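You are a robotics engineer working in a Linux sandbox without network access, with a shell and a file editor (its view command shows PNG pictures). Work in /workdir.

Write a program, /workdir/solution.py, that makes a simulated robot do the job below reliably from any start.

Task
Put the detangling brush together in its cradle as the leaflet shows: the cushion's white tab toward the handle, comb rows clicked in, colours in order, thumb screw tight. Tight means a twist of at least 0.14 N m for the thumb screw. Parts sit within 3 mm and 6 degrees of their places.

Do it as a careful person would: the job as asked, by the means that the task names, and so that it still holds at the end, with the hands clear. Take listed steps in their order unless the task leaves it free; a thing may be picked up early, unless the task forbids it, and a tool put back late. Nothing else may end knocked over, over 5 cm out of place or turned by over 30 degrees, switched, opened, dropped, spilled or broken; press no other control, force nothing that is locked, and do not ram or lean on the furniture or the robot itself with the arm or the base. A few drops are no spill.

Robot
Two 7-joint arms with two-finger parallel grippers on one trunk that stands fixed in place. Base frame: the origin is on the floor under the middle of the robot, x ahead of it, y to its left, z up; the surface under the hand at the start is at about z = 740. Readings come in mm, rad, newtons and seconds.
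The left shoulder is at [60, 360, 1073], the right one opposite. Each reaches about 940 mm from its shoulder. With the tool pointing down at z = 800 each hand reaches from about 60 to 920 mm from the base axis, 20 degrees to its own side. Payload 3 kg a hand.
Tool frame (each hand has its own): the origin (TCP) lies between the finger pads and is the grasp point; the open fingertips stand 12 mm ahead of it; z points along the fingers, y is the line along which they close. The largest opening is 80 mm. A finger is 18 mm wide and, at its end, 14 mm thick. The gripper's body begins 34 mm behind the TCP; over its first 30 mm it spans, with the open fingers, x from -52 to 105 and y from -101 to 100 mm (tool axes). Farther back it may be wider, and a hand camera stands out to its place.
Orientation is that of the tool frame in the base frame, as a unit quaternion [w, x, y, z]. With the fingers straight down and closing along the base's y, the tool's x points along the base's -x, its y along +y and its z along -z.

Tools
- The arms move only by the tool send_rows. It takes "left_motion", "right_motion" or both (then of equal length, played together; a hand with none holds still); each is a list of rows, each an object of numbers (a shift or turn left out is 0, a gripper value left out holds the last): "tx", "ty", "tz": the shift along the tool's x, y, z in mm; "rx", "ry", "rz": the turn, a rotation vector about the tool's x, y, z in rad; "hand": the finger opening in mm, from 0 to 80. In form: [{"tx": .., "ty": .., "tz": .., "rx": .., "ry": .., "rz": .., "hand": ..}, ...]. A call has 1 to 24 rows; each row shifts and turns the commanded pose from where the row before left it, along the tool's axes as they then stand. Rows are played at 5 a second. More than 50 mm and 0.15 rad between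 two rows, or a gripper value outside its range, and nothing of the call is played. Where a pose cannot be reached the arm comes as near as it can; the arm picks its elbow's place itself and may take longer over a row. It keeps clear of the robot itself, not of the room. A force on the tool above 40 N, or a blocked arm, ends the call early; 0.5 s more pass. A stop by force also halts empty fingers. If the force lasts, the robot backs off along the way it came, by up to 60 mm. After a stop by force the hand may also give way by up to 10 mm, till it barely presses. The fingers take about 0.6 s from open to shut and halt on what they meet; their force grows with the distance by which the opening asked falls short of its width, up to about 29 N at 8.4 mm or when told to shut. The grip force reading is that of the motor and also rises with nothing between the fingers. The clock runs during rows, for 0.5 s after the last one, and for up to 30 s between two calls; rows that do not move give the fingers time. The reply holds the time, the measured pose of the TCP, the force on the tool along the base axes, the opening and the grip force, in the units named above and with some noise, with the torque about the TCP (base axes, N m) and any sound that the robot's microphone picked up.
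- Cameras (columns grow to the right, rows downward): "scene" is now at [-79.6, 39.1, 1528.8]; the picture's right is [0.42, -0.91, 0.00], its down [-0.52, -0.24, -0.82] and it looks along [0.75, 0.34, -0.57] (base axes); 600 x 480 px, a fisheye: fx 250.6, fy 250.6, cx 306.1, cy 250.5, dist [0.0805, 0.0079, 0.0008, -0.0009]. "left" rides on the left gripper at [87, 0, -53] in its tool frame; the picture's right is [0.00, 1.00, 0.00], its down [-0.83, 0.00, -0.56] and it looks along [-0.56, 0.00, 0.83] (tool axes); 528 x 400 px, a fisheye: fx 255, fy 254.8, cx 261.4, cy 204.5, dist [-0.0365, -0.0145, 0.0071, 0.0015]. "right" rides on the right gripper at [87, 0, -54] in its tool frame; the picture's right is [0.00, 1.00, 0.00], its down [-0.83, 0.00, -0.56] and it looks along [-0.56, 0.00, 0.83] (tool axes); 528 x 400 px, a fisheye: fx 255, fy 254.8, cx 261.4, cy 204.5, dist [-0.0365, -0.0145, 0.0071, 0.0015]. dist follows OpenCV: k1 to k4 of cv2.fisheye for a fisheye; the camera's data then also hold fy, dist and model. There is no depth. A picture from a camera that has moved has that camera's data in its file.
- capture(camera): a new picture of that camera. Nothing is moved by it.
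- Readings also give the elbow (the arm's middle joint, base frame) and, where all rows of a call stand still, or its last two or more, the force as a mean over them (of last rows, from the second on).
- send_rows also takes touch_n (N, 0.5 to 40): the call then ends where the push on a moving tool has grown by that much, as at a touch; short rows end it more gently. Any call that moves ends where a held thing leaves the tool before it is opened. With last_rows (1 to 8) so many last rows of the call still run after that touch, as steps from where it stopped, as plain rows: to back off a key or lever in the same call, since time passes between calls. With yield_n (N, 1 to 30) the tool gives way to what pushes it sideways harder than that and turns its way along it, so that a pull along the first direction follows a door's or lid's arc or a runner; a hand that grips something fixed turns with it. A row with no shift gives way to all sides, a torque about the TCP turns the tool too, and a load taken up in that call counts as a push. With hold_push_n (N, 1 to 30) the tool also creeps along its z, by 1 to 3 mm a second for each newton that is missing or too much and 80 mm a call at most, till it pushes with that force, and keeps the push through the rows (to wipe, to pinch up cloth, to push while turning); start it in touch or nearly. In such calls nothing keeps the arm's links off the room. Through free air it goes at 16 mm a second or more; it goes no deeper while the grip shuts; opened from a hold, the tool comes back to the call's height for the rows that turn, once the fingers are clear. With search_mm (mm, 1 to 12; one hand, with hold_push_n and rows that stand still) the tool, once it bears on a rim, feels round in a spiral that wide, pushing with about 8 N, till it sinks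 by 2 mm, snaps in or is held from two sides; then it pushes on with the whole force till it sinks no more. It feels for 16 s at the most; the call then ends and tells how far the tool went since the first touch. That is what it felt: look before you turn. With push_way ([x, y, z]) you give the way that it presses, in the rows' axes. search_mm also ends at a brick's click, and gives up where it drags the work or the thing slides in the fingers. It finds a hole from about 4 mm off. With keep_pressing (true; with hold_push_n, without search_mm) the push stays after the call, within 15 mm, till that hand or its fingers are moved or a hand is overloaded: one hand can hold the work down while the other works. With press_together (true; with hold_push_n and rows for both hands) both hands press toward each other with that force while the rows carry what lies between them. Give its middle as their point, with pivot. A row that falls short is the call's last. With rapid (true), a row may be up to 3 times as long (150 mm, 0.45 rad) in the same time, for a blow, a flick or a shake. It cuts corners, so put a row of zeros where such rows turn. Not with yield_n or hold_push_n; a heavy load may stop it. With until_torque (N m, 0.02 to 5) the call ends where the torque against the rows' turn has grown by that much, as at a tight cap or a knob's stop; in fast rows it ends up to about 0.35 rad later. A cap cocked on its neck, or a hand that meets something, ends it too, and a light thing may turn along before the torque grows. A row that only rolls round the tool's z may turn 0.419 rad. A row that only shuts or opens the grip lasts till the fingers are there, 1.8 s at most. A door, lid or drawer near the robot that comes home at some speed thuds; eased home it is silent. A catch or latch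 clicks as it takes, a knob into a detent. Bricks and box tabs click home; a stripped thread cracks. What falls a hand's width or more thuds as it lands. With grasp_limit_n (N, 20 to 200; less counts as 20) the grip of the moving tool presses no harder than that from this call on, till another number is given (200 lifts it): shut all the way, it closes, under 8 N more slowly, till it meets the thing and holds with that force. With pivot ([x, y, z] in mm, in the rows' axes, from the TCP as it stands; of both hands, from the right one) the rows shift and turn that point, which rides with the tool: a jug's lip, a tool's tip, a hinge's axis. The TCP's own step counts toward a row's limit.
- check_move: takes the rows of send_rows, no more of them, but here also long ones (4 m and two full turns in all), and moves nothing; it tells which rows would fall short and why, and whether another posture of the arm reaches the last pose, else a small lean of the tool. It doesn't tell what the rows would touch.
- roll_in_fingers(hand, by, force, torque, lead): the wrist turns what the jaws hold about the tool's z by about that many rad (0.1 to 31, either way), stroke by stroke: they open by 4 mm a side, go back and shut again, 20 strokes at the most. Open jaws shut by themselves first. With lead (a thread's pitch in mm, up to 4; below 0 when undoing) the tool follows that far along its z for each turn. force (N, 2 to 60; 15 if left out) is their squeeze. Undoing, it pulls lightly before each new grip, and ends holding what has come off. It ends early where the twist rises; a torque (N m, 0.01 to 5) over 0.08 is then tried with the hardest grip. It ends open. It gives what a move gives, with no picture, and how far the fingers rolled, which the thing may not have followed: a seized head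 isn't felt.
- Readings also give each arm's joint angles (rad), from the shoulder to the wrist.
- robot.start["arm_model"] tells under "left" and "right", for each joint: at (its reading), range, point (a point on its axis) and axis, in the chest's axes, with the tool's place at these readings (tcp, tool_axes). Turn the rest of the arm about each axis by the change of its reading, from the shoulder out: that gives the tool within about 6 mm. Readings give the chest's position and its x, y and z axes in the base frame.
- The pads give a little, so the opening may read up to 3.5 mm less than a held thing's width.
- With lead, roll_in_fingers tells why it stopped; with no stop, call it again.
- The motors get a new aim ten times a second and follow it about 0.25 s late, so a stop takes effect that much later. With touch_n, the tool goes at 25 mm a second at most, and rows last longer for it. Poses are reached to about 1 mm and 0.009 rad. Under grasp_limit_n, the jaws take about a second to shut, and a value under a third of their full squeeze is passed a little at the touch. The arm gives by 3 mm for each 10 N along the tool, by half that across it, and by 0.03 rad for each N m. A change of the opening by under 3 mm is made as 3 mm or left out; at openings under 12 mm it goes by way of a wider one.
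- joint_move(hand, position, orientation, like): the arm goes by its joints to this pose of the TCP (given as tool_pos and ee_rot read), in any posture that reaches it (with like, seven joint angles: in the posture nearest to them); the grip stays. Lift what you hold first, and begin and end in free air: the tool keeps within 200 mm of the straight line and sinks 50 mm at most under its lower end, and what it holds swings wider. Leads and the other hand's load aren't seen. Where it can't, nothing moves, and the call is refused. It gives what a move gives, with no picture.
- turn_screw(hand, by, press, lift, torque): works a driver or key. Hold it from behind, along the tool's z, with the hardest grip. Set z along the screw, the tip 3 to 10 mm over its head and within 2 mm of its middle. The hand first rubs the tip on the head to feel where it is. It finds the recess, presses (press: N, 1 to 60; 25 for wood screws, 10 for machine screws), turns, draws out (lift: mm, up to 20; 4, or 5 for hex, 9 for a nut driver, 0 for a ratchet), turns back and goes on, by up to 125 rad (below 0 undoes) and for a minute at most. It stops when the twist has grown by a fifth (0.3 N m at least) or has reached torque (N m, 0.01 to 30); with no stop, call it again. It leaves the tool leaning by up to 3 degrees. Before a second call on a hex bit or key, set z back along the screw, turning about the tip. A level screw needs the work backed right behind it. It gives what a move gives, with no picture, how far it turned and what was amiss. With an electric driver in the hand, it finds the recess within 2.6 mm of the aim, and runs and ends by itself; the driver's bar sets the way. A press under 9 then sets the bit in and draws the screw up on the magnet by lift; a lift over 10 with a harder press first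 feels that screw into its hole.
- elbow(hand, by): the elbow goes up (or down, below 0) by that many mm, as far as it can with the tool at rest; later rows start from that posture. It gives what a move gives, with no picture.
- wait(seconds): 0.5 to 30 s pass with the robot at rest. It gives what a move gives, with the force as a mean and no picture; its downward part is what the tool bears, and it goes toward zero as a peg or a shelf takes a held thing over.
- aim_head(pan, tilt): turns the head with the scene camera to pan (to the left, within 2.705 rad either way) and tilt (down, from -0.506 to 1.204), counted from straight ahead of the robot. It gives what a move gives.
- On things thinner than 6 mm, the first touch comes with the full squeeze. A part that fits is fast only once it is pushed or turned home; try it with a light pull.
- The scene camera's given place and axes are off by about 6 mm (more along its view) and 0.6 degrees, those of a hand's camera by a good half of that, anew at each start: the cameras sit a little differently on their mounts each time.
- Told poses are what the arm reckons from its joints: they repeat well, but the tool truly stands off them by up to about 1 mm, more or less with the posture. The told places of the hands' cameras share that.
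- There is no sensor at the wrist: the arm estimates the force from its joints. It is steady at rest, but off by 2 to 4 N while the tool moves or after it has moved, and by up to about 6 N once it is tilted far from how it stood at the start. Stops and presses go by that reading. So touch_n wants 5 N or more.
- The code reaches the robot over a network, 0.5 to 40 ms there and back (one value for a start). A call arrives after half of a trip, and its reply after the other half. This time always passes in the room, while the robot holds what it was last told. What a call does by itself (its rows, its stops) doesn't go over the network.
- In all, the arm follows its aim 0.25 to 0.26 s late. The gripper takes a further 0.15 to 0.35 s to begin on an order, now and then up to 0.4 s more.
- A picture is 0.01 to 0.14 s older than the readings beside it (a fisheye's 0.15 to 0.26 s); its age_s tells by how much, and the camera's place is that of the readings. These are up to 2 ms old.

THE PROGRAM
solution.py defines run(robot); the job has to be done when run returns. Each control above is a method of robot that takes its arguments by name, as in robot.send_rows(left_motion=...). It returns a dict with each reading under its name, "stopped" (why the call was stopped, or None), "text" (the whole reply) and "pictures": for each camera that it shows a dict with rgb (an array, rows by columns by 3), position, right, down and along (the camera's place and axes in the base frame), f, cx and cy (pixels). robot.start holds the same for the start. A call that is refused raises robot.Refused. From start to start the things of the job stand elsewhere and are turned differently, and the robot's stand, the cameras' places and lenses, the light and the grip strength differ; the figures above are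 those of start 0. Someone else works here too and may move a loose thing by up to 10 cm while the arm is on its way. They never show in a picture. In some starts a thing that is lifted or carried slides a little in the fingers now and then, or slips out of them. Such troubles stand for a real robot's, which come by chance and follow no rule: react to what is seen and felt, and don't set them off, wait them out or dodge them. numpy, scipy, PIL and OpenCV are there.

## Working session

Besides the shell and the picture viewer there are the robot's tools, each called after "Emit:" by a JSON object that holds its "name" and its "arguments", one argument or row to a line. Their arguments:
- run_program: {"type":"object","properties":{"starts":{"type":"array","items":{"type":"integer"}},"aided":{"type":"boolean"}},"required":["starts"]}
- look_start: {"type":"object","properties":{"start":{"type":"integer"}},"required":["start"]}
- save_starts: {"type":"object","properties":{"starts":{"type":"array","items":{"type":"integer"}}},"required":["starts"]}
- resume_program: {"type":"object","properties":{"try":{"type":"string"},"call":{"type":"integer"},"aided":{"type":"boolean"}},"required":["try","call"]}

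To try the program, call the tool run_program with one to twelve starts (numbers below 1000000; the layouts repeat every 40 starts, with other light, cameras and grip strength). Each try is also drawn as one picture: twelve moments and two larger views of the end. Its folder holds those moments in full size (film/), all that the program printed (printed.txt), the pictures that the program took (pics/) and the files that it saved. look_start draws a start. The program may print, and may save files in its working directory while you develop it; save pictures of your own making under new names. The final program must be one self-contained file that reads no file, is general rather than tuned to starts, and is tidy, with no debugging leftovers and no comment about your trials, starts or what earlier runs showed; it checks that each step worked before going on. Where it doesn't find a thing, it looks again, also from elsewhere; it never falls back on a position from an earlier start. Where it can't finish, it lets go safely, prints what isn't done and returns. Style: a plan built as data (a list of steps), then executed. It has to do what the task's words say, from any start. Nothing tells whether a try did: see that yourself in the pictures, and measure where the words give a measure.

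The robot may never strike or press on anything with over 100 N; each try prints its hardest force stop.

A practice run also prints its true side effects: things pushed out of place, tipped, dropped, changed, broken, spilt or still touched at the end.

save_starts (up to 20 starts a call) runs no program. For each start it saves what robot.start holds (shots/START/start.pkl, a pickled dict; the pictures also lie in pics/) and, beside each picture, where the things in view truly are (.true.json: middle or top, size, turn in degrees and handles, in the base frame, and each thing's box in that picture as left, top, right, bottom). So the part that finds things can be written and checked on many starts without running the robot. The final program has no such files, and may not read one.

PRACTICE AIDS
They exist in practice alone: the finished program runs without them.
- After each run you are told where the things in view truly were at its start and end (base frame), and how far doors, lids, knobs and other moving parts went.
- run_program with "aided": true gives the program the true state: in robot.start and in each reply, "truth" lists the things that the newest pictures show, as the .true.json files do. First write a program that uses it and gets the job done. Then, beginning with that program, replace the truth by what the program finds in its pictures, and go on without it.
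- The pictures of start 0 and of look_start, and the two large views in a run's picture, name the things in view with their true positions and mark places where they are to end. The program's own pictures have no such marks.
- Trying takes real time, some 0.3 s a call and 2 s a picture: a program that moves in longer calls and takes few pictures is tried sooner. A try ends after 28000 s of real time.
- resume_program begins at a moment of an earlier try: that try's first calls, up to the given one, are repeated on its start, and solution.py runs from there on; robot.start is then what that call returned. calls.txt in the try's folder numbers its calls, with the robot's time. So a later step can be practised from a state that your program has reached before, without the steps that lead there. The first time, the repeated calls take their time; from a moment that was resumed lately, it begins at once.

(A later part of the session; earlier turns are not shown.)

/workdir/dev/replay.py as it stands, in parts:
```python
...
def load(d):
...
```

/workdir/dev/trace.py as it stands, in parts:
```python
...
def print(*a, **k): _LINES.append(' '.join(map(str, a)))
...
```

View /workdir/pics/m.png

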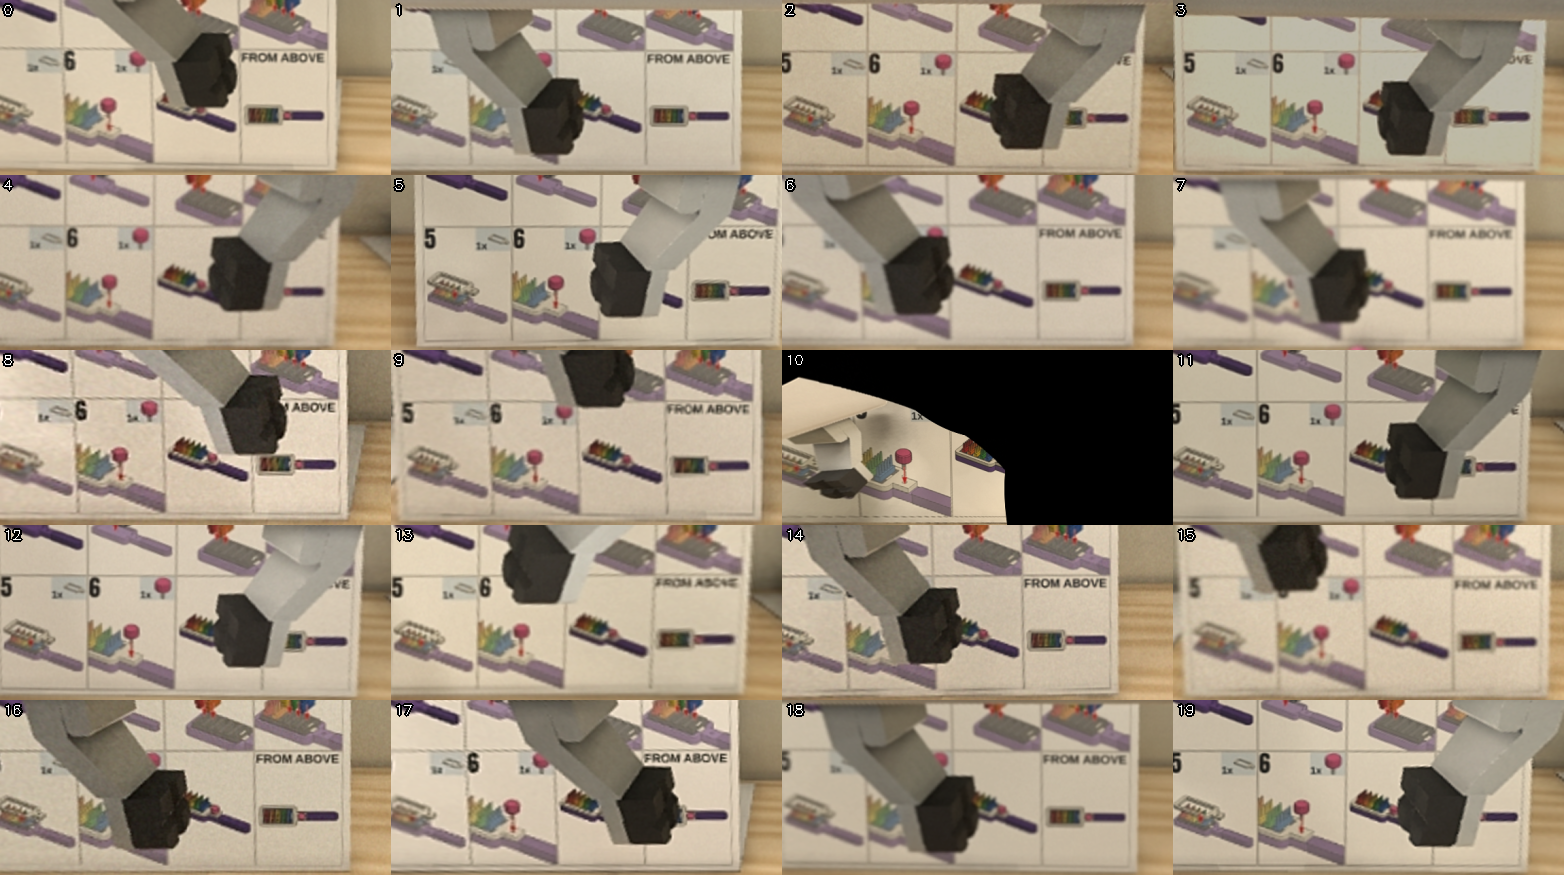

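View /workdir/pics/m2.png

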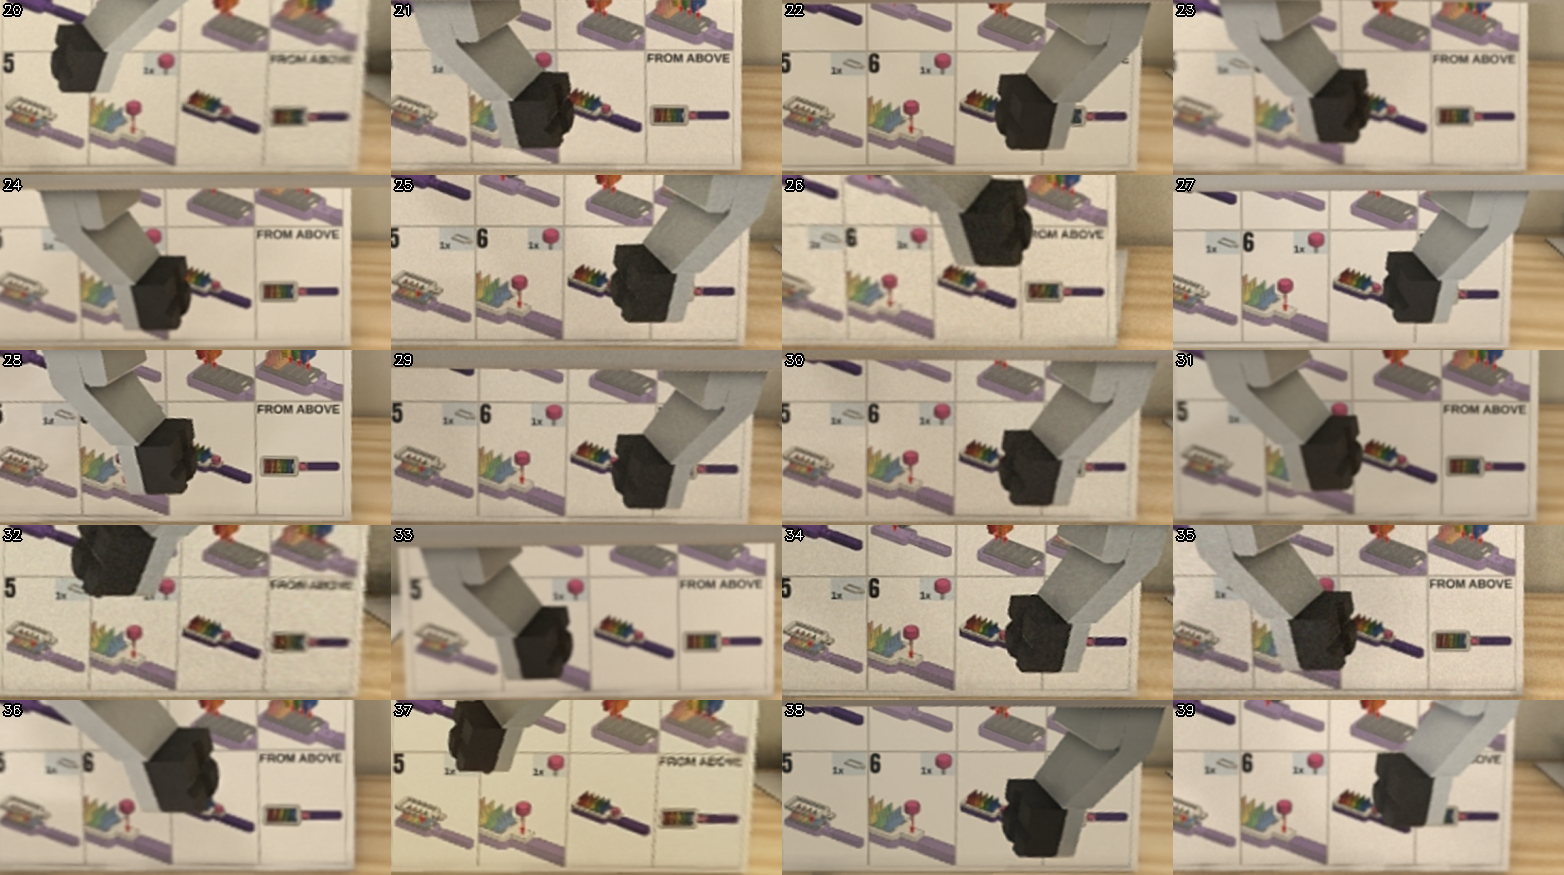

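```bash
cd /workdir; cat dev/src/d_vision.py
```

```text
# ---------------------------------------------------------------- pictures

WOOD = np.array([188.0, 156.0, 112.0])      # every picture is balanced so that the table has this colour

BAND = 10.0                                 # width of the border round a thing that should not have its tone

# tone: middle and half width of the hue, then the ranges of saturation and value
TONES = {
    'red': (3, 11, (0.42, 1.5), (0.12, 2.0)),
    'orange': (23, 8, (0.64, 1.5), (0.42, 2.0)),
    'yellow': (49, 9, (0.48, 1.5), (0.20, 2.0)),
    'green': (112, 40, (0.22, 1.5), (0.10, 2.0)),
    'blue': (213, 32, (0.22, 1.5), (0.12, 2.0)),
    'pink': (-20, 16, (0.24, 0.75), (0.15, 2.0)),
    'purple': (277, 30, (0.14, 1.5), (0.08, 2.0)),
    'brown': (21, 8, (0.30, 0.80), (0.05, 0.62)),
    'black': (0, 400, (-1.0, 0.32), (-1.0, 0.40)),
    'white': (0, 400, (-1.0, 0.23), (0.45, 2.0)),
    'steel': (0, 400, (-1.0, 0.30), (0.10, 2.0)),
    'shaded pink': (-10, 22, (0.24, 0.85), (0.03, 2.0)),
    'shaded steel': (0, 400, (-1.0, 0.45), (0.10, 0.62)),
    'wood': (34, 9, (0.20, 0.68), (0.25, 2.0)),
}


def ramp(values, width):
    return np.clip(values / width + 0.5, 0, 1)


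def sample(image, pixels):
    """Values of an image at fractional pixels."""
    if not pixels.size:
        return np.zeros(pixels.shape[:-1] + image.shape[2:])
    flat = pixels.reshape(1, -1, 2).astype(np.float32)
    parts = [cv2.remap(image, flat[:, start:start + 30000], None, cv2.INTER_LINEAR, borderMode=cv2.BORDER_REPLICATE)[0]
             for start in range(0, flat.shape[1], 30000)]
    return np.concatenate(parts).reshape(pixels.shape[:-1] + image.shape[2:])


class View:
    """One picture of a hand camera. `mount` is that camera's correction, shared by all its views."""

    def __init__(self, picture, tool, opening, mount):
        self.lens = picture
        self.tool, self.opening, self.mount = tool, opening, mount
        axes = np.column_stack([picture['right'], picture['down'], picture['along']])
        self.told = pose(picture['position'], Rotation.from_matrix(axes).as_matrix())
        self.clear = self.clear_pixels()
        self.rgb = self.balanced(np.asarray(picture['rgb'], np.float32))
        self.hsv = cv2.cvtColor(cv2.GaussianBlur(self.rgb, (0, 0), 0.6) / 255, cv2.COLOR_RGB2HSV)
        self.smooth = cv2.GaussianBlur(np.sqrt(self.rgb + 6) * 16, (0, 0), 0.6)
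        self.maps = {}

    def camera(self, mount=None):
        return self.told @ small_pose(self.mount if mount is None else mount)

    def project(self, points, mount=None):
        local = apply(inverse(self.camera(mount)), points)
        spread = np.maximum(np.hypot(local[..., 0], local[..., 1]), 1e-9)
        angle = np.minimum(np.arctan2(spread, local[..., 2]), 1.5)
        bent = angle * np.polyval([*self.lens['dist'][::-1], 1.0], angle ** 2) / spread
        return np.stack([self.lens['cx'] + self.lens['f'] * bent * local[..., 0],
                         self.lens['cy'] + self.lens['fy'] * bent * local[..., 1]], -1)

    def ground(self, pixels, height):
        """Where the rays through these pixels meet a level plane."""
        flat = (np.asarray(pixels, float) - (self.lens['cx'], self.lens['cy'])) / (self.lens['f'], self.lens['fy'])
        bent = np.maximum(np.linalg.norm(flat, axis=-1, keepdims=True), 1e-9)
        angle = bent
        for _ in range(5):
            angle = bent / np.polyval([*self.lens['dist'][::-1], 1.0], angle ** 2)
        camera = self.camera()
        rays = np.concatenate([flat / bent * np.sin(angle), np.cos(angle)], -1) @ camera[:3, :3].T
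        return camera[:3, 3] + rays * (height - camera[2, 3]) / np.minimum(rays[..., 2:], -1e-3)

    def paint(self, image, corners, value=1):
        """Fill the outlines of convex bodies, each given by its corners in the base frame."""
        for points in corners:
            pixels = np.clip(self.project(points), -2000, 2000)
            cv2.fillConvexPoly(image, cv2.convexHull(np.round(pixels * 16).astype(np.int32)), value, shift=4)
        return image

    def clear_pixels(self):
        """1 where the picture shows the room and not the lens's rim, the gripper or its fingers."""
        rows, columns = self.lens['rgb'].shape[:2]
        v, u = np.mgrid[:rows, :columns]
        u, v = (u - self.lens['cx']) / self.lens['f'], (v - self.lens['cy']) / self.lens['f']
        clear = ((np.hypot(u, v) < 0.99) & (v < 0.66 - 0.28 * u ** 2)).astype(np.uint8)
        pieces = [shell(np.subtract(low, 0.6), np.add(high, 0.6), 50) + LEFT * self.opening / 2 for low, high in FINGER]
        return self.paint(clear, [apply(self.tool, piece * (1, side, 1)) for piece in pieces for side in (-1, 1)], 0)

    def balanced(self, rgb):
        hsv = cv2.cvtColor(rgb / 255, cv2.COLOR_RGB2HSV)
        wood = (self.clear > 0) & (np.abs(hsv[..., 0] - 36) < 11) & (np.abs(hsv[..., 1] - 0.42) < 0.2) & (hsv[..., 2] > 0.25)
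        return rgb * (WOOD / np.median(rgb[wood], axis=0)).astype(np.float32) if wood.sum() > 2000 else rgb

    def likeness(self, tone):
        """From 0 to 1, how much each pixel has this tone."""
        if tone not in self.maps:
            hue, width, (pale, vivid), (dark, bright) = TONES[tone]
            h, s, v = cv2.split(self.hsv)
            if pale > 0.4:      # glare pales a vivid colour, but brightens it as well
                s = s * np.clip(2.2 * v - 0.5, 1.0, max(1.2, pale / 0.43))
            self.maps[tone] = (ramp(width - np.abs(wrap(h - hue)), 6) * ramp(s - pale, 0.12) * ramp(vivid - s, 0.12)
                               * ramp(v - dark, 0.12) * ramp(bright - v, 0.12)).astype(np.float32)
        return self.maps[tone]

    def shows(self, pixels):
        inside = ((pixels > 1) & (pixels < np.array(self.clear.shape[::-1]) - 2)).all(-1)
        return inside & (sample(self.clear, pixels) > 0)


class Thing:
    """A shape at a pose. `slack` is how far a fit may move it: three shifts and three turns along `axes`."""

    def __init__(self, shape, where, slack=None, axes=LEVEL):
        self.shape, self.pose, self.axes = shape, where, axes
        self.slack = None if slack is None else np.array(slack, float)

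    @property
    def middle(self):
        return apply(self.pose, self.shape.box.mean(0))

    def corners(self):
        return [apply(self.pose, points) for points in self.shape.corners]

    def skin(self, every=1):
        return apply(self.pose, self.shape.skin[0][::every])

    def distance(self, points):
        return self.shape.distance(apply(inverse(self.pose), points))

    def hides(self, points, eye):
        local = inverse(self.pose)
        starts = apply(local, points)
        return self.shape.blocks_rays(starts, unit(apply(local, eye) - starts), near=1.0)

    def overlap(self, view):
        """From 0 to 1, how well the outline covers a patch of the thing's tone; None if it is out of view."""
        pixels = view.project(apply(self.pose, self.shape.body))
        if view.shows(pixels).mean() < 0.6:
            return None
        scale = view.lens['f'] / np.linalg.norm(view.camera()[:3, 3] - self.middle)
        inside, band = stamp(pixels[:, ::-1], view.clear.shape, self.shape.spacing / 2 * scale, BAND * scale)
        band *= 1 - cv2.dilate(inside, np.ones((3, 3), np.uint8), iterations=round(1.5 * scale))
        like = view.likeness(self.shape.tone) * view.clear
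        return float((like * inside).sum() / ((inside * view.clear).sum() + 1.5 * (like * band).sum()))

    def support(self, view, others=()):
        """From 0 to 1, the share of the thing's visible edges that the view bears out."""
        points, _, found, weight = match_edges(view, self, others, 1.5)
        misses = np.linalg.norm(view.project(apply(self.pose, points)) - found, axis=1)
        return float(((weight > 0.08) & (misses < 1.0)).sum() / max(len(points), 20))

    def marks(self, view):
        """From 0 to 1, how well the view shows the thing's pieces of another tone where they should be."""
        points, tones = self.shape.skin
        marked = tones != self.shape.tone
        if not marked.any():
            return 0.0
        points = apply(self.pose, points[marked])
        pixels = view.project(points[~self.hides(points, view.camera()[:3, 3])])
        return float((sample(view.likeness(tones[marked][0]), pixels) * view.shows(pixels)).sum() / (len(pixels) + 20))


def stamp(spots, size, spacing, width):
    """Masks of the area that these spots dot and of a band round it."""
    spots = np.round(spots).astype(int)
    spots = spots[((spots >= 0) & (spots < size)).all(1)]
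    inside = np.zeros(size, np.uint8)
    inside[spots[:, 0], spots[:, 1]] = 1
    close, wide = (np.ones((2 * round(reach) + 1,) * 2, np.uint8) for reach in (spacing / 2 + 0.2, width))
    inside = cv2.morphologyEx(inside, cv2.MORPH_CLOSE, close)
    return inside.astype(np.float32), (cv2.dilate(inside, wide) - inside).astype(np.float32)


def sightings(view, shape, rest, centre, spans, grain, turns):
    """Slide and turn a shape's outline over the surface at `centre`: (overlap, pose), the best first."""
    points = apply(resting(shape, rest, np.zeros(3)), shape.body)
    level = points[:, 2].mean()
    cells = lattice(*[np.arange(-span, span, grain) for span in spans], level)
    pixels = view.project(centre + cells)
    like = sample(view.likeness(shape.tone), pixels) * view.shows(pixels)
    if like.sum() * grain ** 2 < 80:
        return []
    sight = view.camera()[:3, 3] - centre
    parallax = (level - points[:, 2:]) * sight[:2] / sight[2]
    size = int((np.linalg.norm(points[:, :2], axis=1).max() + np.abs(parallax).max() + BAND) / grain) + 1
    found = []
    for yaw in range(0, 360, turns):
        spots = (points[:, :2] @ turn('z', yaw)[:2, :2].T + parallax) / grain + size
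        inside, band = stamp(spots, (2 * size + 1,) * 2, shape.spacing / 2 / grain, BAND / grain)
        covered, spilt = (cv2.filter2D(like, -1, mask, borderType=cv2.BORDER_CONSTANT) for mask in (inside, band))
        overlap = covered / (inside.sum() + spilt)
        for _ in range(8):
            best = np.unravel_index(overlap.argmax(), overlap.shape)
            if overlap[best] < 0.15:
                break
            found.append((float(overlap[best]), resting(shape, turn('z', yaw) @ rest, centre + cells[best] * (1, 1, 0))))
            cv2.circle(overlap, tuple(map(int, best[::-1])), size, 0, -1)
    return ranked(found)


def tumbled(views, shape, place):
    """Poses in any turn, over a place, at which a shape's outline covers its tone in all views: (overlap, pose)."""
    size = np.linalg.norm(np.ptp(shape.box, axis=0))
    across = np.arange(-size / 2 - 50, size / 2 + 50, 3)
    cells = place + np.stack([lattice(across, across, z) for z in range(0, 100, 3)])
    likes = [view.likeness(shape.tone) * view.clear for view in views]
    labels, count = ndimage.label(np.all([sample(like, view.project(cells)) > 0.5 for view, like in zip(views, likes)], 0))
    if not count:
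        return []
    weights = np.exp(-((cells - place)[..., :2] ** 2).sum(-1) / 60 ** 2)
    centre = cells[labels == 1 + np.bincount(labels.ravel(), weights.ravel())[1:].argmax()].mean(0)
    grain = np.sqrt(len(shape.body)) * shape.spacing / 52
    side = int(1.6 * size / grain)
    crops = []
    for view, like in zip(views, likes):
        cell = grain * view.lens['f'] / np.linalg.norm(view.camera()[:3, 3] - centre)
        corner = view.project(centre) - cell * side / 2
        pixels = corner + cell * (np.moveaxis(np.indices((side, side)), 0, -1) + 0.5)
        widened = cv2.dilate(like, np.ones((2 * int(cell / 3) + 1,) * 2, np.uint8))
        crops.append((view, corner, cell, sample(widened, pixels), view.shows(pixels)))
    random, middle = np.random.default_rng(0), shape.body.mean(0)
    points = random.permutation(shape.body)[:600] - middle

    def overlaps(steps):
        placed, total = points @ Rotation.from_rotvec(-steps[:, 3:]).as_matrix() + steps[:, None, :3], 0.0
        for view, corner, cell, patch, seen in crops:
            masks = np.zeros((len(steps), side, side), bool)
            masks[(np.arange(len(steps)), *np.clip((view.project(placed) - corner) / cell, 0, side - 1).astype(int).T)] = True
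            total += (masks * patch).sum((1, 2)) / np.maximum(masks * seen, patch).sum((1, 2)).clip(1) / len(views)
        return total

    steps = np.column_stack([random.normal(centre, size / 30, (1500, 3)), Rotation.random(1500, random).as_rotvec()])
    steps = steps[np.argsort(-overlaps(steps))[:80]]
    best = overlaps(steps)
    for stride in np.geomspace(1, 0.12, 110):
        tried = steps + stride * random.normal(0, [size / 20] * 3 + [0.14] * 3, steps.shape)
        result = overlaps(tried)
        steps[result > best], best = tried[result > best], np.maximum(result, best)
    return [(overlap, small_pose(step) @ pose(-middle)) for overlap, step in zip(best, steps)]


def ranked(entries):
    return sorted(entries, key=lambda entry: -entry[0])


def distinct(entries, differ, count):
    """The best few entries that differ from all better ones."""
    taken = []
    for entry in ranked(entries):
        if len(taken) < count and all(differ(entry, other) for other in taken):
            taken.append(entry)
    return taken


def match_edges(view, thing, others, reach):
    """Look across each visible edge of a thing for the step in the picture.

    Returns the edge points (own frame), their normals and found places in the picture, and a weight each.
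    """
    eye = view.camera()[:3, 3]
    points, tangents, across, owner, rim = thing.shape.visible_edges(apply(inverse(thing.pose), eye))
    world = apply(thing.pose, points)
    pixels = view.project(world)
    along = unit(view.project(apply(thing.pose, points + 0.2 * tangents)) - pixels)
    normals = along[:, ::-1] * (1, -1)
    outward = view.project(apply(thing.pose, points + 0.2 * across)) - pixels
    normals *= np.where((normals * outward).sum(1) < 0, -1, 1)[:, None]
    keep = view.shows(pixels + 2 * normals) & view.shows(pixels - 2 * normals)
    for other in others:
        keep[keep] = ~other.hides(world[keep], eye)
    points, pixels, along, normals, owner, rim = (c[keep] for c in (points, pixels, along, normals, owner, rim))
    if not len(points):
        return points, normals, pixels, np.zeros(0)

    offsets = np.arange(-reach - 2.5, reach + 2.6, 0.5)
    grid = (pixels[:, None, None] + offsets[None, :, None, None] * normals[:, None, None]
            + np.array([-1.0, 0, 1])[None, None, :, None] * along[:, None, None])
    profile = sample(view.smooth, grid).mean(2)
    step = np.linalg.norm(profile[:, 2:] - profile[:, :-2], axis=2)
    tones = np.array([block.tone for block in thing.shape.blocks])[owner]
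    like = np.zeros(profile.shape[:2])
    for tone in set(tones):
        like[tones == tone] = sample(view.likeness(tone), grid[tones == tone]).mean(2)
    before, middle, after = step[:, 2:-4], step[:, 3:-3], step[:, 4:-2]
    inner, outer = like[:, :-8], like[:, 8:]
    fits = np.where(rim[:, None], np.clip(inner - outer, 0, 1) + 0.05 * inner, 0.5 * np.maximum(inner, outer) + 0.05)
    places = offsets[4:-4]
    score = ((middle >= before) & (middle > after)) * middle / (middle + 12) * fits
    best = (score * np.exp(-0.5 * (places / reach) ** 2)).argmax(1)
    pick = np.arange(len(best)), best
    bend = np.minimum(before[pick] - 2 * middle[pick] + after[pick], -1e-6)
    found = places[best] + 0.25 * np.clip((before[pick] - after[pick]) / bend, -1, 1)
    return points, normals, pixels + found[:, None] * normals, score[pick]


def fit(thing, views, others=(), reaches=(5, 3, 2, 1.5), mount_slack=None):
    """Move a thing till its edges lie on those in the views; with `mount_slack`, the camera's mount too."""
    start, mount = thing.pose, views[0].mount
    slack = np.concatenate([thing.slack, mount_slack or []])
    state = np.concatenate([np.zeros(6), mount if mount_slack else []])
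    probes = np.diag([0.01] * 3 + [1e-4] * 3)

    def misses(view, points, normals, found, step=0.0, shift=0.0):
        placed = apply(nudged(start, state[:6] + step, thing.axes), points)
        return ((view.project(placed, view.mount + shift) - found) * normals).sum(1)

    for reach in reaches:
        matches = [(view, *match_edges(view, thing, others, reach)) for view in views]
        for _ in range(3):
            matrix, vector = np.diag(slack ** -2.0), -state / slack ** 2
            for *match, weight in matches:
                miss = misses(*match)
                slopes = [(misses(*match, step=probe) - miss) / probe.sum() for probe in probes]
                if mount_slack:
                    slopes += [(misses(*match, shift=probe) - miss) / probe.sum() for probe in probes]
                trusted = np.array(slopes) * weight / (1 + (miss / (0.4 * reach)) ** 2) ** 2
                matrix += trusted @ np.transpose(slopes)
                vector -= trusted @ miss
            state += np.linalg.solve(matrix, vector)
            if mount_slack:
                mount[:] = state[6:]
        thing.pose = nudged(start, state[:6], thing.axes)
    return thing
```

```bash
cd /workdir && cat dev/src/*.py > /tmp/s.py; python3 -m pyflakes /tmp/s.py 2>&1 | head; awk '{ if (length>120) n++; if (length>m) m=length } END {print n" lines over 120, max "m}' /tmp/s.py; python3 - <<'E'
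import ast,re,collections
src=open('/tmp/s.py').read(); t=ast.parse(src)
names=collections.Counter(re.findall(r'[A-Za-z_]\w*',src))
defs=set()
for n in ast.walk(t):
    if isinstance(n,(ast.FunctionDef,ast.ClassDef)): defs.add(n.name)
    if isinstance(n,ast.Name) and isinstance(n.ctx,ast.Store): defs.add(n.id)
    if isinstance(n,ast.Attribute) and isinstance(n.ctx,ast.Store): defs.add(n.attr)
    if isinstance(n,ast.arg): defs.add(n.arg)
    if isinstance(n,ast.alias): defs.add(n.asname or n.name)
print([d for d in defs if names[d]<2])
# unused locals / args
for f in ast.walk(t):
    if isinstance(f,ast.FunctionDef):
        st={n.id for n in ast.walk(f) if isinstance(n,ast.Name) and isinstance(n.ctx,ast.Store)}|{a.arg for a in f.args.args}
        ld={n.id for n in ast.walk(f) if isinstance(n,ast.Name) and isinstance(n.ctx,ast.Load)}
        u=st-ld-{'_','self'}
        if u: print(f.name,u)
E
```

```text
python3.13: No module named pyflakes
24 lines over 120, max 133
['ground']
```

```bash
cd /workdir && grep -h "roll_in_fingers" runs/026_start6[0-3]/trace.txt | cut -c1-420; awk 'length>120 {print FILENAME":"FNR": "$0}' dev/src/*.py; grep -n "ground(" dev/*.py | wc -l
```

```text
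      #579 roll_in_fingers {'hand': 'right', 'by': 1.3962634015954636, 'force': 15, 'torque': 0.18, 'lead': 1.0} [591.6, -146.1, 786.6] F [1.0, 1.8, 2.2] op 33.0 ['fingers rolled: 0.209', 'strokes: 2', 'stopped: the twist at the wrist rose to the torque asked for']
      #581 roll_in_fingers {'hand': 'right', 'by': 1.3962634015954636, 'force': 15, 'torque': 0.22, 'lead': 1.0} [592.1, -147.2, 786.1] F [0.5, 1.1, 2.2] op 33.0 ['fingers rolled: 0.035', 'strokes: 2', 'stopped: the twist at the wrist rose to the torque asked for']
      #606 roll_in_fingers {'hand': 'right', 'by': 1.3962634015954636, 'force': 15, 'torque': 0.18, 'lead': 1.0} [591.2, -94.9, 785.9] F [1.0, -0.7, 1.4] op 33.0 ['fingers rolled: 0.768', 'strokes: 2', 'stopped: the twist at the wrist rose to the torque asked for']
      #608 roll_in_fingers {'hand': 'right', 'by': 1.3962634015954636, 'force': 15, 'torque': 0.22, 'lead': 1.0} [591.4, -95.0, 786.3] F [2.4, -0.2, -0.1] op 33.8 ['fingers rolled: 0.349', 'strokes: 2', 'stopped: the twist at the wrist rose to the torque asked for']
      #596 roll_in_fingers {'hand': 'right', 'by': 1.3962634015954636, 'force': 15, 'torque': 0.18, 'lead': 1.0} [590.3, 4.7, 786.3] F [-0.1, 1.5, 1.3] op 33.0 ['fingers rolled: 0.035', 'strokes: 2', 'stopped: the twist at the wrist rose to the torque asked for']
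      #598 roll_in_fingers {'hand': 'right', 'by': 1.3962634015954636, 'force': 15, 'torque': 0.22, 'lead': 1.0} [591.3, 4.6, 786.4] F [0.4, 0.2, 0.4] op 33.0 ['fingers rolled: 0.035', 'strokes: 2', 'stopped: the twist at the wrist rose to the torque asked for']
      #589 roll_in_fingers {'hand': 'right', 'by': 1.3962634015954636, 'force': 15, 'torque': 0.18, 'lead': 1.0} [590.9, -46.2, 784.9] F [1.4, 1.6, 0.5] op 32.8 ['fingers rolled: 1.065', 'strokes: 3', 'stopped: the twist at the wrist rose to the torque asked for']
      #593 roll_in_fingers {'hand': 'right', 'by': 1.3962634015954636, 'force': 15, 'torque': 0.22, 'lead': 1.0} [589.8, -42.8, 784.9] F [0.6, -1.2, 0.3] op 33.8 ['fingers rolled: 0.559', 'strokes: 2', 'stopped: the twist at the wrist rose to the torque asked for']
dev/src/b_shapes.py:128:         slope = np.column_stack([self.distance(points + step) - self.distance(points - step) for step in 0.02 * np.eye(3)])
dev/src/c_parts.py:57:                   for height, width, depth, cost in ((8.5, 41, 1.5, 5), (2.45, 45, 6, 0)) for aside in (0, 15, -15, 28, -28)]
dev/src/d_vision.py:95:         wood = (self.clear > 0) & (np.abs(hsv[..., 0] - 36) < 11) & (np.abs(hsv[..., 1] - 0.42) < 0.2) & (hsv[..., 2] > 0.25)
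dev/src/d_vision.py:200:             found.append((float(overlap[best]), resting(shape, turn('z', yaw) @ rest, centre + cells[best] * (1, 1, 0))))
dev/src/d_vision.py:211:     labels, count = ndimage.label(np.all([sample(like, view.project(cells)) > 0.5 for view, like in zip(views, likes)], 0))
dev/src/d_vision.py:232:             masks[(np.arange(len(steps)), *np.clip((view.project(placed) - corner) / cell, 0, side - 1).astype(int).T)] = True
dev/src/f_bench.py:52:     entries = distinct([(-nearness(view, point), view) for view in views], lambda a, b: gap(a[1].told, b[1].told)[0] > 40, 3)
dev/src/f_bench.py:88:         return bool(((z > POCKET_FLOOR - 2) & ((np.abs(x) < 53) & (np.abs(y) < 29) | (np.hypot(x - SCREW_HOLE, y) < 18))).any())
dev/src/f_bench.py:134:         if part in self.loose() and self.parts[part.kind.seat].fitted and np.hypot(*(self.home(part)[:3, 3] - place)[:2]) < 40:
dev/src/f_bench.py:141:         trials = tried([*guesses, *(guess for overlap, guess in found if overlap > max(0.2, 0.75 * found[0][0]))], views[:1])
dev/src/f_bench.py:145:                 found = [entry for entry in tumbled(views, part.shape, centre) if nearest_rest(part.kind, entry[1]).degrees < 100]
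dev/src/f_bench.py:200:                 earlier = [other for other in closest([view] + part.views, part.middle) if gap(other.told, view.told)[0] > 40]
dev/src/f_bench.py:211:         if (part.overlap(view) or 0.0) + part.support(view, self.things(part)) > LEAST_PROOF or part.doubted(part.middle):
dev/src/f_bench.py:221:                 part.pose, play, reaches = (part.pose, 3.0, (4, 2.5, 1.5)) if part is self.back else (self.home(part), 1.2, (2, 1.5))
dev/src/f_bench.py:256:             vivid = ramp(view.hsv[..., 1] - 0.33, 0.1) * ramp(view.hsv[..., 2] - 0.12, 0.1) * (1 - view.likeness('wood'))
dev/src/f_bench.py:262:         self.wood = cv2.convexHull(points[ndimage.binary_opening(wood / count > 0.6, np.ones((9, 9)))][:, :2].astype(np.float32))
dev/src/g_plan.py:58:     return pose(apply(where, hold.point) + ahead * hold.lead - touch + down * (touch @ down - lowest + hold.depth), rotation)
dev/src/g_plan.py:134:                 if goal[2, 2] > 0.28 and move.arm.reaches(tool) and self.relief.room(tool, move.width + 10, move.margin) > 0.5:
dev/src/g_plan.py:192:                     if all(move.arm.reaches(step @ move.grasp) and self.has_room(step, move, move.margin) for step in path):
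dev/src/g_plan.py:207:     return (put_aside(other for other in others if distances[other] < 1 and other.rest.degrees > 5 or bench.on_brush(other))
dev/src/g_plan.py:209:             or put_aside(other for other in others if distances[other] < 60 and Planner(bench, arms, part, other).best())
dev/src/h_job.py:109:             self.arm.go(self.within_reach(upright(place, heading(place - self.arm.shoulder) - twist * self.arm.side, tilt)))
dev/src/h_job.py:249:         support, held = ranked((thing.support(view, others) - 0.03 * gap(thing.pose, taken)[0], thing) for thing in fits)[0]
dev/src/h_job.py:320:         if fit(screw, [view], self.bench.things(screw), (8, 5, 3, 2, 1.5)).support(view, self.bench.things(screw)) < 0.3:
0
```

```bash
cd /workdir && cat > /tmp/tq.py <<'E'
from replay import *
R=load('runs/026_start63')
for n in list(range(582,600)):
    name,a,r=R.log[n]
    print(n,name,r.get('right_ft_torque'),r.get('right_gripper_force'),r.get('right_opening'),r.get('right_tool_pos'), [ {k:v for k,v in o.items()} for o in (r.get('truth') or []) if 'screw' in o['name']])
print(R.log[593][2]['text'][:900])
E
./py /tmp/tq.py | cut -c1-420; ls dev; ls runs | head -30 | tr '\n' ' '
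```

```text
582 send_rows [0.1, 0.12, 0.09] 0.0 33.0 [588.7, -44.6, 785.0] [{'name': 'thumb screw', 'centre': [590.0, -45.0, 769.0], 'size': [22.0, 22.0, 28.0], 'yaw': -152.0, 'tilt': 0, 'foot_top_z': [756.0, 783.0]}]
583 roll_in_fingers [0.33, 0.07, 0.14] 0.0 33.0 [590.2, -45.6, 785.0] [{'name': 'thumb screw', 'centre': [590.0, -46.0, 769.0], 'size': [22.0, 22.0, 28.0], 'yaw': 128.0, 'tilt': 0, 'foot_top_z': [755.0, 783.0]}]
584 send_rows [-0.1, 0.03, 0.15] 0.8 33.2 [590.2, -44.3, 784.8] [{'name': 'thumb screw', 'centre': [590.0, -46.0, 769.0], 'size': [22.0, 22.0, 28.0], 'yaw': 128.0, 'tilt': 0, 'foot_top_z': [755.0, 783.0]}]
585 roll_in_fingers [-0.19, 0.23, 0.09] 0.0 33.0 [591.1, -45.3, 785.1] [{'name': 'thumb screw', 'centre': [590.0, -46.0, 769.0], 'size': [22.0, 22.0, 28.0], 'yaw': 48.0, 'tilt': 0, 'foot_top_z': [755.0, 783.0]}]
586 send_rows [0.04, 0.32, -0.1] 0.5 33.1 [589.5, -43.9, 785.2] [{'name': 'thumb screw', 'centre': [590.0, -45.0, 769.0], 'size': [22.0, 22.0, 28.0], 'yaw': 48.0, 'tilt': 0, 'foot_top_z': [755.0, 783.0]}]
587 roll_in_fingers [0.04, 0.11, 0.05] 0.1 33.0 [591.1, -44.8, 784.9] [{'name': 'thumb screw', 'centre': [591.0, -45.0, 769.0], 'size': [22.0, 22.0, 28.0], 'yaw': -32.0, 'tilt': 0, 'foot_top_z': [755.0, 782.0]}]
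588 send_rows [0.05, 0.08, 0.19] 0.1 33.0 [589.5, -44.3, 784.9] [{'name': 'thumb screw', 'centre': [591.0, -45.0, 769.0], 'size': [22.0, 22.0, 28.0], 'yaw': -32.0, 'tilt': 0, 'foot_top_z': [755.0, 782.0]}]
589 roll_in_fingers [-0.04, 0.29, 0.08] 0.0 32.8 [590.9, -46.2, 784.9] [{'name': 'thumb screw', 'centre': [591.0, -46.0, 769.0], 'size': [22.0, 22.0, 28.0], 'yaw': -114.0, 'tilt': 0, 'foot_top_z': [755.0, 782.0]}]
590 send_rows [0.06, 0.15, 0.01] 0.0 32.6 [588.5, -44.3, 785.8] [{'name': 'thumb screw', 'centre': [591.0, -45.0, 769.0], 'size': [22.0, 22.0, 28.0], 'yaw': -114.0, 'tilt': 0, 'foot_top_z': [755.0, 782.0]}]
591 roll_in_fingers [-0.08, 0.2, -0.08] 0.0 33.7 [592.1, -44.8, 787.1] [{'name': 'thumb screw', 'centre': [591.0, -46.0, 769.0], 'size': [22.0, 22.0, 28.0], 'yaw': -116.0, 'tilt': 0, 'foot_top_z': [755.0, 782.0]}]
592 send_rows [-0.2, 0.32, -0.19] 0.3 33.8 [589.4, -44.3, 784.7] [{'name': 'thumb screw', 'centre': [590.0, -45.0, 769.0], 'size': [22.0, 22.0, 28.0], 'yaw': -116.0, 'tilt': 0, 'foot_top_z': [755.0, 782.0]}]
593 roll_in_fingers [0.15, -0.03, -0.1] 0.0 33.8 [589.8, -42.8, 784.9] [{'name': 'thumb screw', 'centre': [591.0, -46.0, 769.0], 'size': [22.0, 22.0, 28.0], 'yaw': -116.0, 'tilt': 0, 'foot_top_z': [755.0, 782.0]}]
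594 send_rows [-0.01, 0.04, -0.08] 0.0 33.8 [589.8, -43.6, 804.7] [{'name': 'thumb screw', 'centre': [591.0, -46.0, 769.0], 'size': [22.0, 22.0, 28.0], 'yaw': -116.0, 'tilt': 0, 'foot_top_z': [755.0, 782.0]}]
595 send_rows [0.21, 0.36, 0.1] 0.0 33.8 [589.3, -44.1, 815.4] [{'name': 'thumb screw', 'centre': [591.0, -46.0, 769.0], 'size': [22.0, 22.0, 28.0], 'yaw': -116.0, 'tilt': 0, 'foot_top_z': [755.0, 782.0]}]
596 send_rows [0.21, 0.37, 0.1] 0.0 33.8 [589.4, -44.3, 815.4] [{'name': 'thumb screw', 'centre': [591.0, -46.0, 769.0], 'size': [22.0, 22.0, 28.0], 'yaw': -116.0, 'tilt': 0, 'foot_top_z': [755.0, 782.0]}]
597 capture None None None None [{'name': 'thumb screw', 'centre': [591.0, -46.0, 769.0], 'size': [22.0, 22.0, 28.0], 'yaw': -116.0, 'tilt': 0, 'foot_top_z': [755.0, 782.0]}]
598 send_rows [0.15, 0.19, 0.17] 0.0 33.8 [589.3, -44.6, 819.3] [{'name': 'thumb screw', 'centre': [591.0, -46.0, 769.0], 'size': [22.0, 22.0, 28.0], 'yaw': -116.0, 'tilt': 0, 'foot_top_z': [755.0, 782.0]}]
599 send_rows [0.17, 0.21, 0.06] 0.1 79.8 [589.0, 19.4, 858.5] [{'name': 'thumb screw', 'centre': [591.0, -46.0, 769.0], 'size': [22.0, 22.0, 28.0], 'yaw': -116.0, 'tilt': 0, 'foot_top_z': [755.0, 782.0]}]
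time_s: 1251.7
left_tool_pos: [350.1, 449.9, 1049.5]
left_ee_rot: [0.002, 0.002, 1.0, 0.001]
left_contact_force: [0.6, -2.5, 0.1]
left_mean force: [0.56, -2.39, 0.19]
left_ft_torque: [0.38, -0.03, 0.21]
left_opening: 63.9
left_gripper_force: 0.1
left_joint angles: [-0.339, -0.785, 0.037, 2.82, 0.03, 1.103, -0.328]
left_elbow: [-95.1, 302.0, 1355.0]
right_tool_pos: [589.8, -42.8, 784.9]
right_ee_rot: [-0.002, 0.723, -0.691, -0.001]
right_contact_force: [0.6, -1.2, 0.3]
right_mean force: [0.71, -1.28, 0.38]
right_ft_torque: [0.15, -0.03, -0.1]
right_opening: 33.8
right_gripper_force: 0.0
right_joint angles: [0.194, 0.689, 0.344, 1.927, -0.387, 0.586, -0.826]
right_elbow: [310.9, -283.0, 1266.8]
chest position: [0.0, -0.0, 1072.9]
chest axes: [[1.0, 0.0, 0.0], [0.0, 1.0, 0.0], [0.0, 0.0, 1.0]]
head pan, tilt: [0.12, 0.902]
fingers rolled: 0.559
strokes: 2
stopped: the twist at the wrist ros
base0.py
build.sh
calls.py
cam0.py
dims.py
ed.py
exp1.py
explib.py
flip.py
geo0.pkl
geofit.py
leaflets.py
lib.py
mosaic.py
obstest.py
ovstats.py
percep.py
plantest.py
postures.py
relief.py
replay.py
show.py
sighttest.py
src
src_v0
src_v1
src_v2
src_v3
src_v4
stress.py
tab.py
trace.py
troubles.sh
v.py
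002_start1 004_start0 005_start0 006_start0 007_start0 008_start0 009_start0 010_start0 011_start0 012_start0 013_start0 014_start0 015_start2 015_start26 016_start10 016_start11 016_start13 016_start16 016_start19 016_start23 016_start25 016_start27 016_start39 016_start5 016_start6 016_start9 017_start0 018_start0 018_start1 018_start2 
```

```bash
cd /workdir && cat > dev/screwstats.py <<'E'
import pickle,glob,sys,re
for d in sorted(glob.glob(sys.argv[1])):
    L=pickle.load(open(d+'/log.pkl','rb'))
    rolls=[(n,l) for n,l in enumerate(L) if l[0]=='roll_in_fingers']
    out=[];last=None
    for n,(name,a,r) in rolls:
        t=[o for o in r.get('truth') or [] if 'screw' in o['name']]
        y=t[0]['yaw'] if t else None
        d_=None if y is None or last is None else -((y-last+180)%360-180)
        last=y
        rolled=re.search(r'fingers rolled: (\S+)',r['text']).group(1); st=re.search(r'strokes: (\S+)',r['text']).group(1)
        stop=r['text'].split('stopped:')[-1].strip()[:12] if 'stopped:' in r['text'] else '-'
        out.append(f"{a['torque']}:{d_}/{float(rolled)*57.3:.0f}/s{st}/{'ROSE' if 'wrist rose' in r['text'] else stop}")
    print(d.split('/')[-1],len(rolls),' '.join(out[-4:]))
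E
./py dev/screwstats.py 'runs/02[356]_start*'
```

```text
023_start41 28 0.18:80.0/80/s2/- 0.18:81.0/80/s2/- 0.18:85.0/61/s3/ROSE 0.22:5.0/2/s2/ROSE
023_start42 28 0.18:81.0/80/s2/- 0.18:80.0/80/s2/- 0.18:91.0/61/s3/ROSE 0.22:3.0/2/s2/ROSE
023_start43 28 0.18:80.0/80/s2/- 0.18:80.0/80/s2/- 0.18:62.0/42/s2/ROSE 0.22:4.0/2/s2/ROSE
023_start45 0 
023_start46 29 0.18:80.0/80/s2/- 0.18:83.0/80/s2/- 0.18:3.0/2/s2/ROSE 0.22:3.0/2/s2/ROSE
023_start47 29 0.18:81.0/80/s2/- 0.18:80.0/80/s2/- 0.18:13.0/2/s2/ROSE 0.22:1.0/23/s2/ROSE
023_start73 29 0.18:81.0/80/s2/- 0.18:68.0/80/s2/- 0.18:-3.0/2/s2/ROSE 0.22:6.0/2/s2/ROSE
023_start75 28 0.18:83.0/80/s2/- 0.18:83.0/80/s2/- 0.18:61.0/42/s2/ROSE 0.22:2.0/17/s2/ROSE
023_start76 28 0.18:80.0/80/s2/- 0.18:82.0/80/s2/- 0.18:75.0/61/s3/ROSE 0.22:7.0/17/s2/ROSE
023_start77 0 
023_start78 29 0.18:81.0/80/s2/- 0.18:79.0/80/s2/- 0.18:9.0/2/s2/ROSE 0.22:4.0/2/s2/ROSE
023_start79 28 0.18:81.0/80/s2/- 0.18:84.0/80/s2/- 0.18:43.0/48/s2/ROSE 0.22:6.0/2/s2/ROSE
025_start48 28 0.18:81.0/80/s2/- 0.18:79.0/80/s2/- 0.18:80.0/61/s3/ROSE 0.22:7.0/54/s2/ROSE
025_start49 0 
025_start50 29 0.18:81.0/80/s2/- 0.18:79.0/80/s2/- 0.18:14.0/2/s2/ROSE 0.22:2.0/2/s2/ROSE
025_start51 29 0.18:80.0/80/s2/- 0.18:67.0/80/s2/- 0.18:1.0/2/s2/ROSE 0.22:3.0/2/s2/ROSE
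025_start52 28 0.18:84.0/80/s2/- 0.18:80.0/80/s2/- 0.18:36.0/22/s2/ROSE 0.22:3.0/2/s2/ROSE
025_start53 28 0.18:81.0/80/s2/- 0.18:83.0/80/s2/- 0.18:61.0/42/s2/ROSE 0.22:5.0/2/s2/ROSE
025_start54 29 0.18:79.0/80/s2/- 0.18:79.0/80/s2/- 0.18:17.0/2/s2/ROSE 0.22:-2.0/2/s2/ROSE
025_start55 29 0.18:80.0/80/s2/- 0.18:80.0/80/s2/- 0.18:15.0/2/s2/ROSE 0.22:4.0/12/s2/ROSE
025_start56 29 0.18:80.0/80/s2/- 0.18:80.0/80/s2/- 0.18:20.0/34/s2/ROSE 0.22:3.0/38/s2/ROSE
025_start57 29 0.18:80.0/80/s2/- 0.18:79.0/80/s2/- 0.18:21.0/12/s2/ROSE 0.22:3.0/2/s2/ROSE
025_start58 28 0.18:79.0/80/s2/- 0.18:80.0/80/s2/- 0.18:81.0/60/s3/ROSE 0.22:3.0/24/s2/ROSE
025_start59 30 0.18:80.0/80/s2/- 0.18:14.0/2/s2/ROSE 0.22:4.0/80/s3/- 0.22:-0.0/38/s2/ROSE
026_start49 29 0.18:83.0/80/s2/- 0.18:79.0/80/s2/- 0.18:13.0/2/s2/ROSE 0.22:3.0/2/s2/ROSE
026_start60 29 0.18:80.0/80/s2/- 0.18:80.0/80/s2/- 0.18:15.0/12/s2/ROSE 0.22:7.0/2/s2/ROSE
026_start61 28 0.18:81.0/80/s2/- 0.18:82.0/80/s2/- 0.18:39.0/44/s2/ROSE 0.22:2.0/20/s2/ROSE
026_start62 29 0.18:80.0/80/s2/- 0.18:80.0/80/s2/- 0.18:7.0/2/s2/ROSE 0.22:4.0/2/s2/ROSE
026_start63 29 0.18:80.0/80/s2/- 0.18:82.0/61/s3/ROSE 0.22:2.0/80/s3/- 0.22:-0.0/32/s2/ROSE
026_start64 29 0.18:80.0/80/s2/- 0.18:79.0/80/s2/- 0.18:16.0/38/s2/ROSE 0.22:3.0/23/s2/ROSE
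026_start65 29 0.18:80.0/80/s2/- 0.18:80.0/80/s2/- 0.18:11.0/2/s2/ROSE 0.22:3.0/19/s2/ROSE
026_start66 28 0.18:80.0/80/s2/- 0.18:84.0/80/s2/- 0.18:47.0/48/s2/ROSE 0.22:5.0/2/s2/ROSE
026_start67 29 0.18:80.0/80/s2/- 0.18:80.0/80/s2/- 0.18:-0.0/2/s2/ROSE 0.22:2.0/2/s2/ROSE
026_start68 29 0.18:82.0/80/s2/- 0.18:51.0/42/s2/ROSE 0.22:5.0/80/s3/- 0.22:-0.0/23/s2/ROSE
026_start69 29 0.18:80.0/80/s2/- 0.18:79.0/80/s2/- 0.18:15.0/2/s2/ROSE 0.22:2.0/2/s2/ROSE
026_start70 29 0.18:80.0/80/s2/- 0.18:80.0/80/s2/- 0.18:13.0/2/s2/ROSE 0.22:4.0/2/s2/ROSE
```

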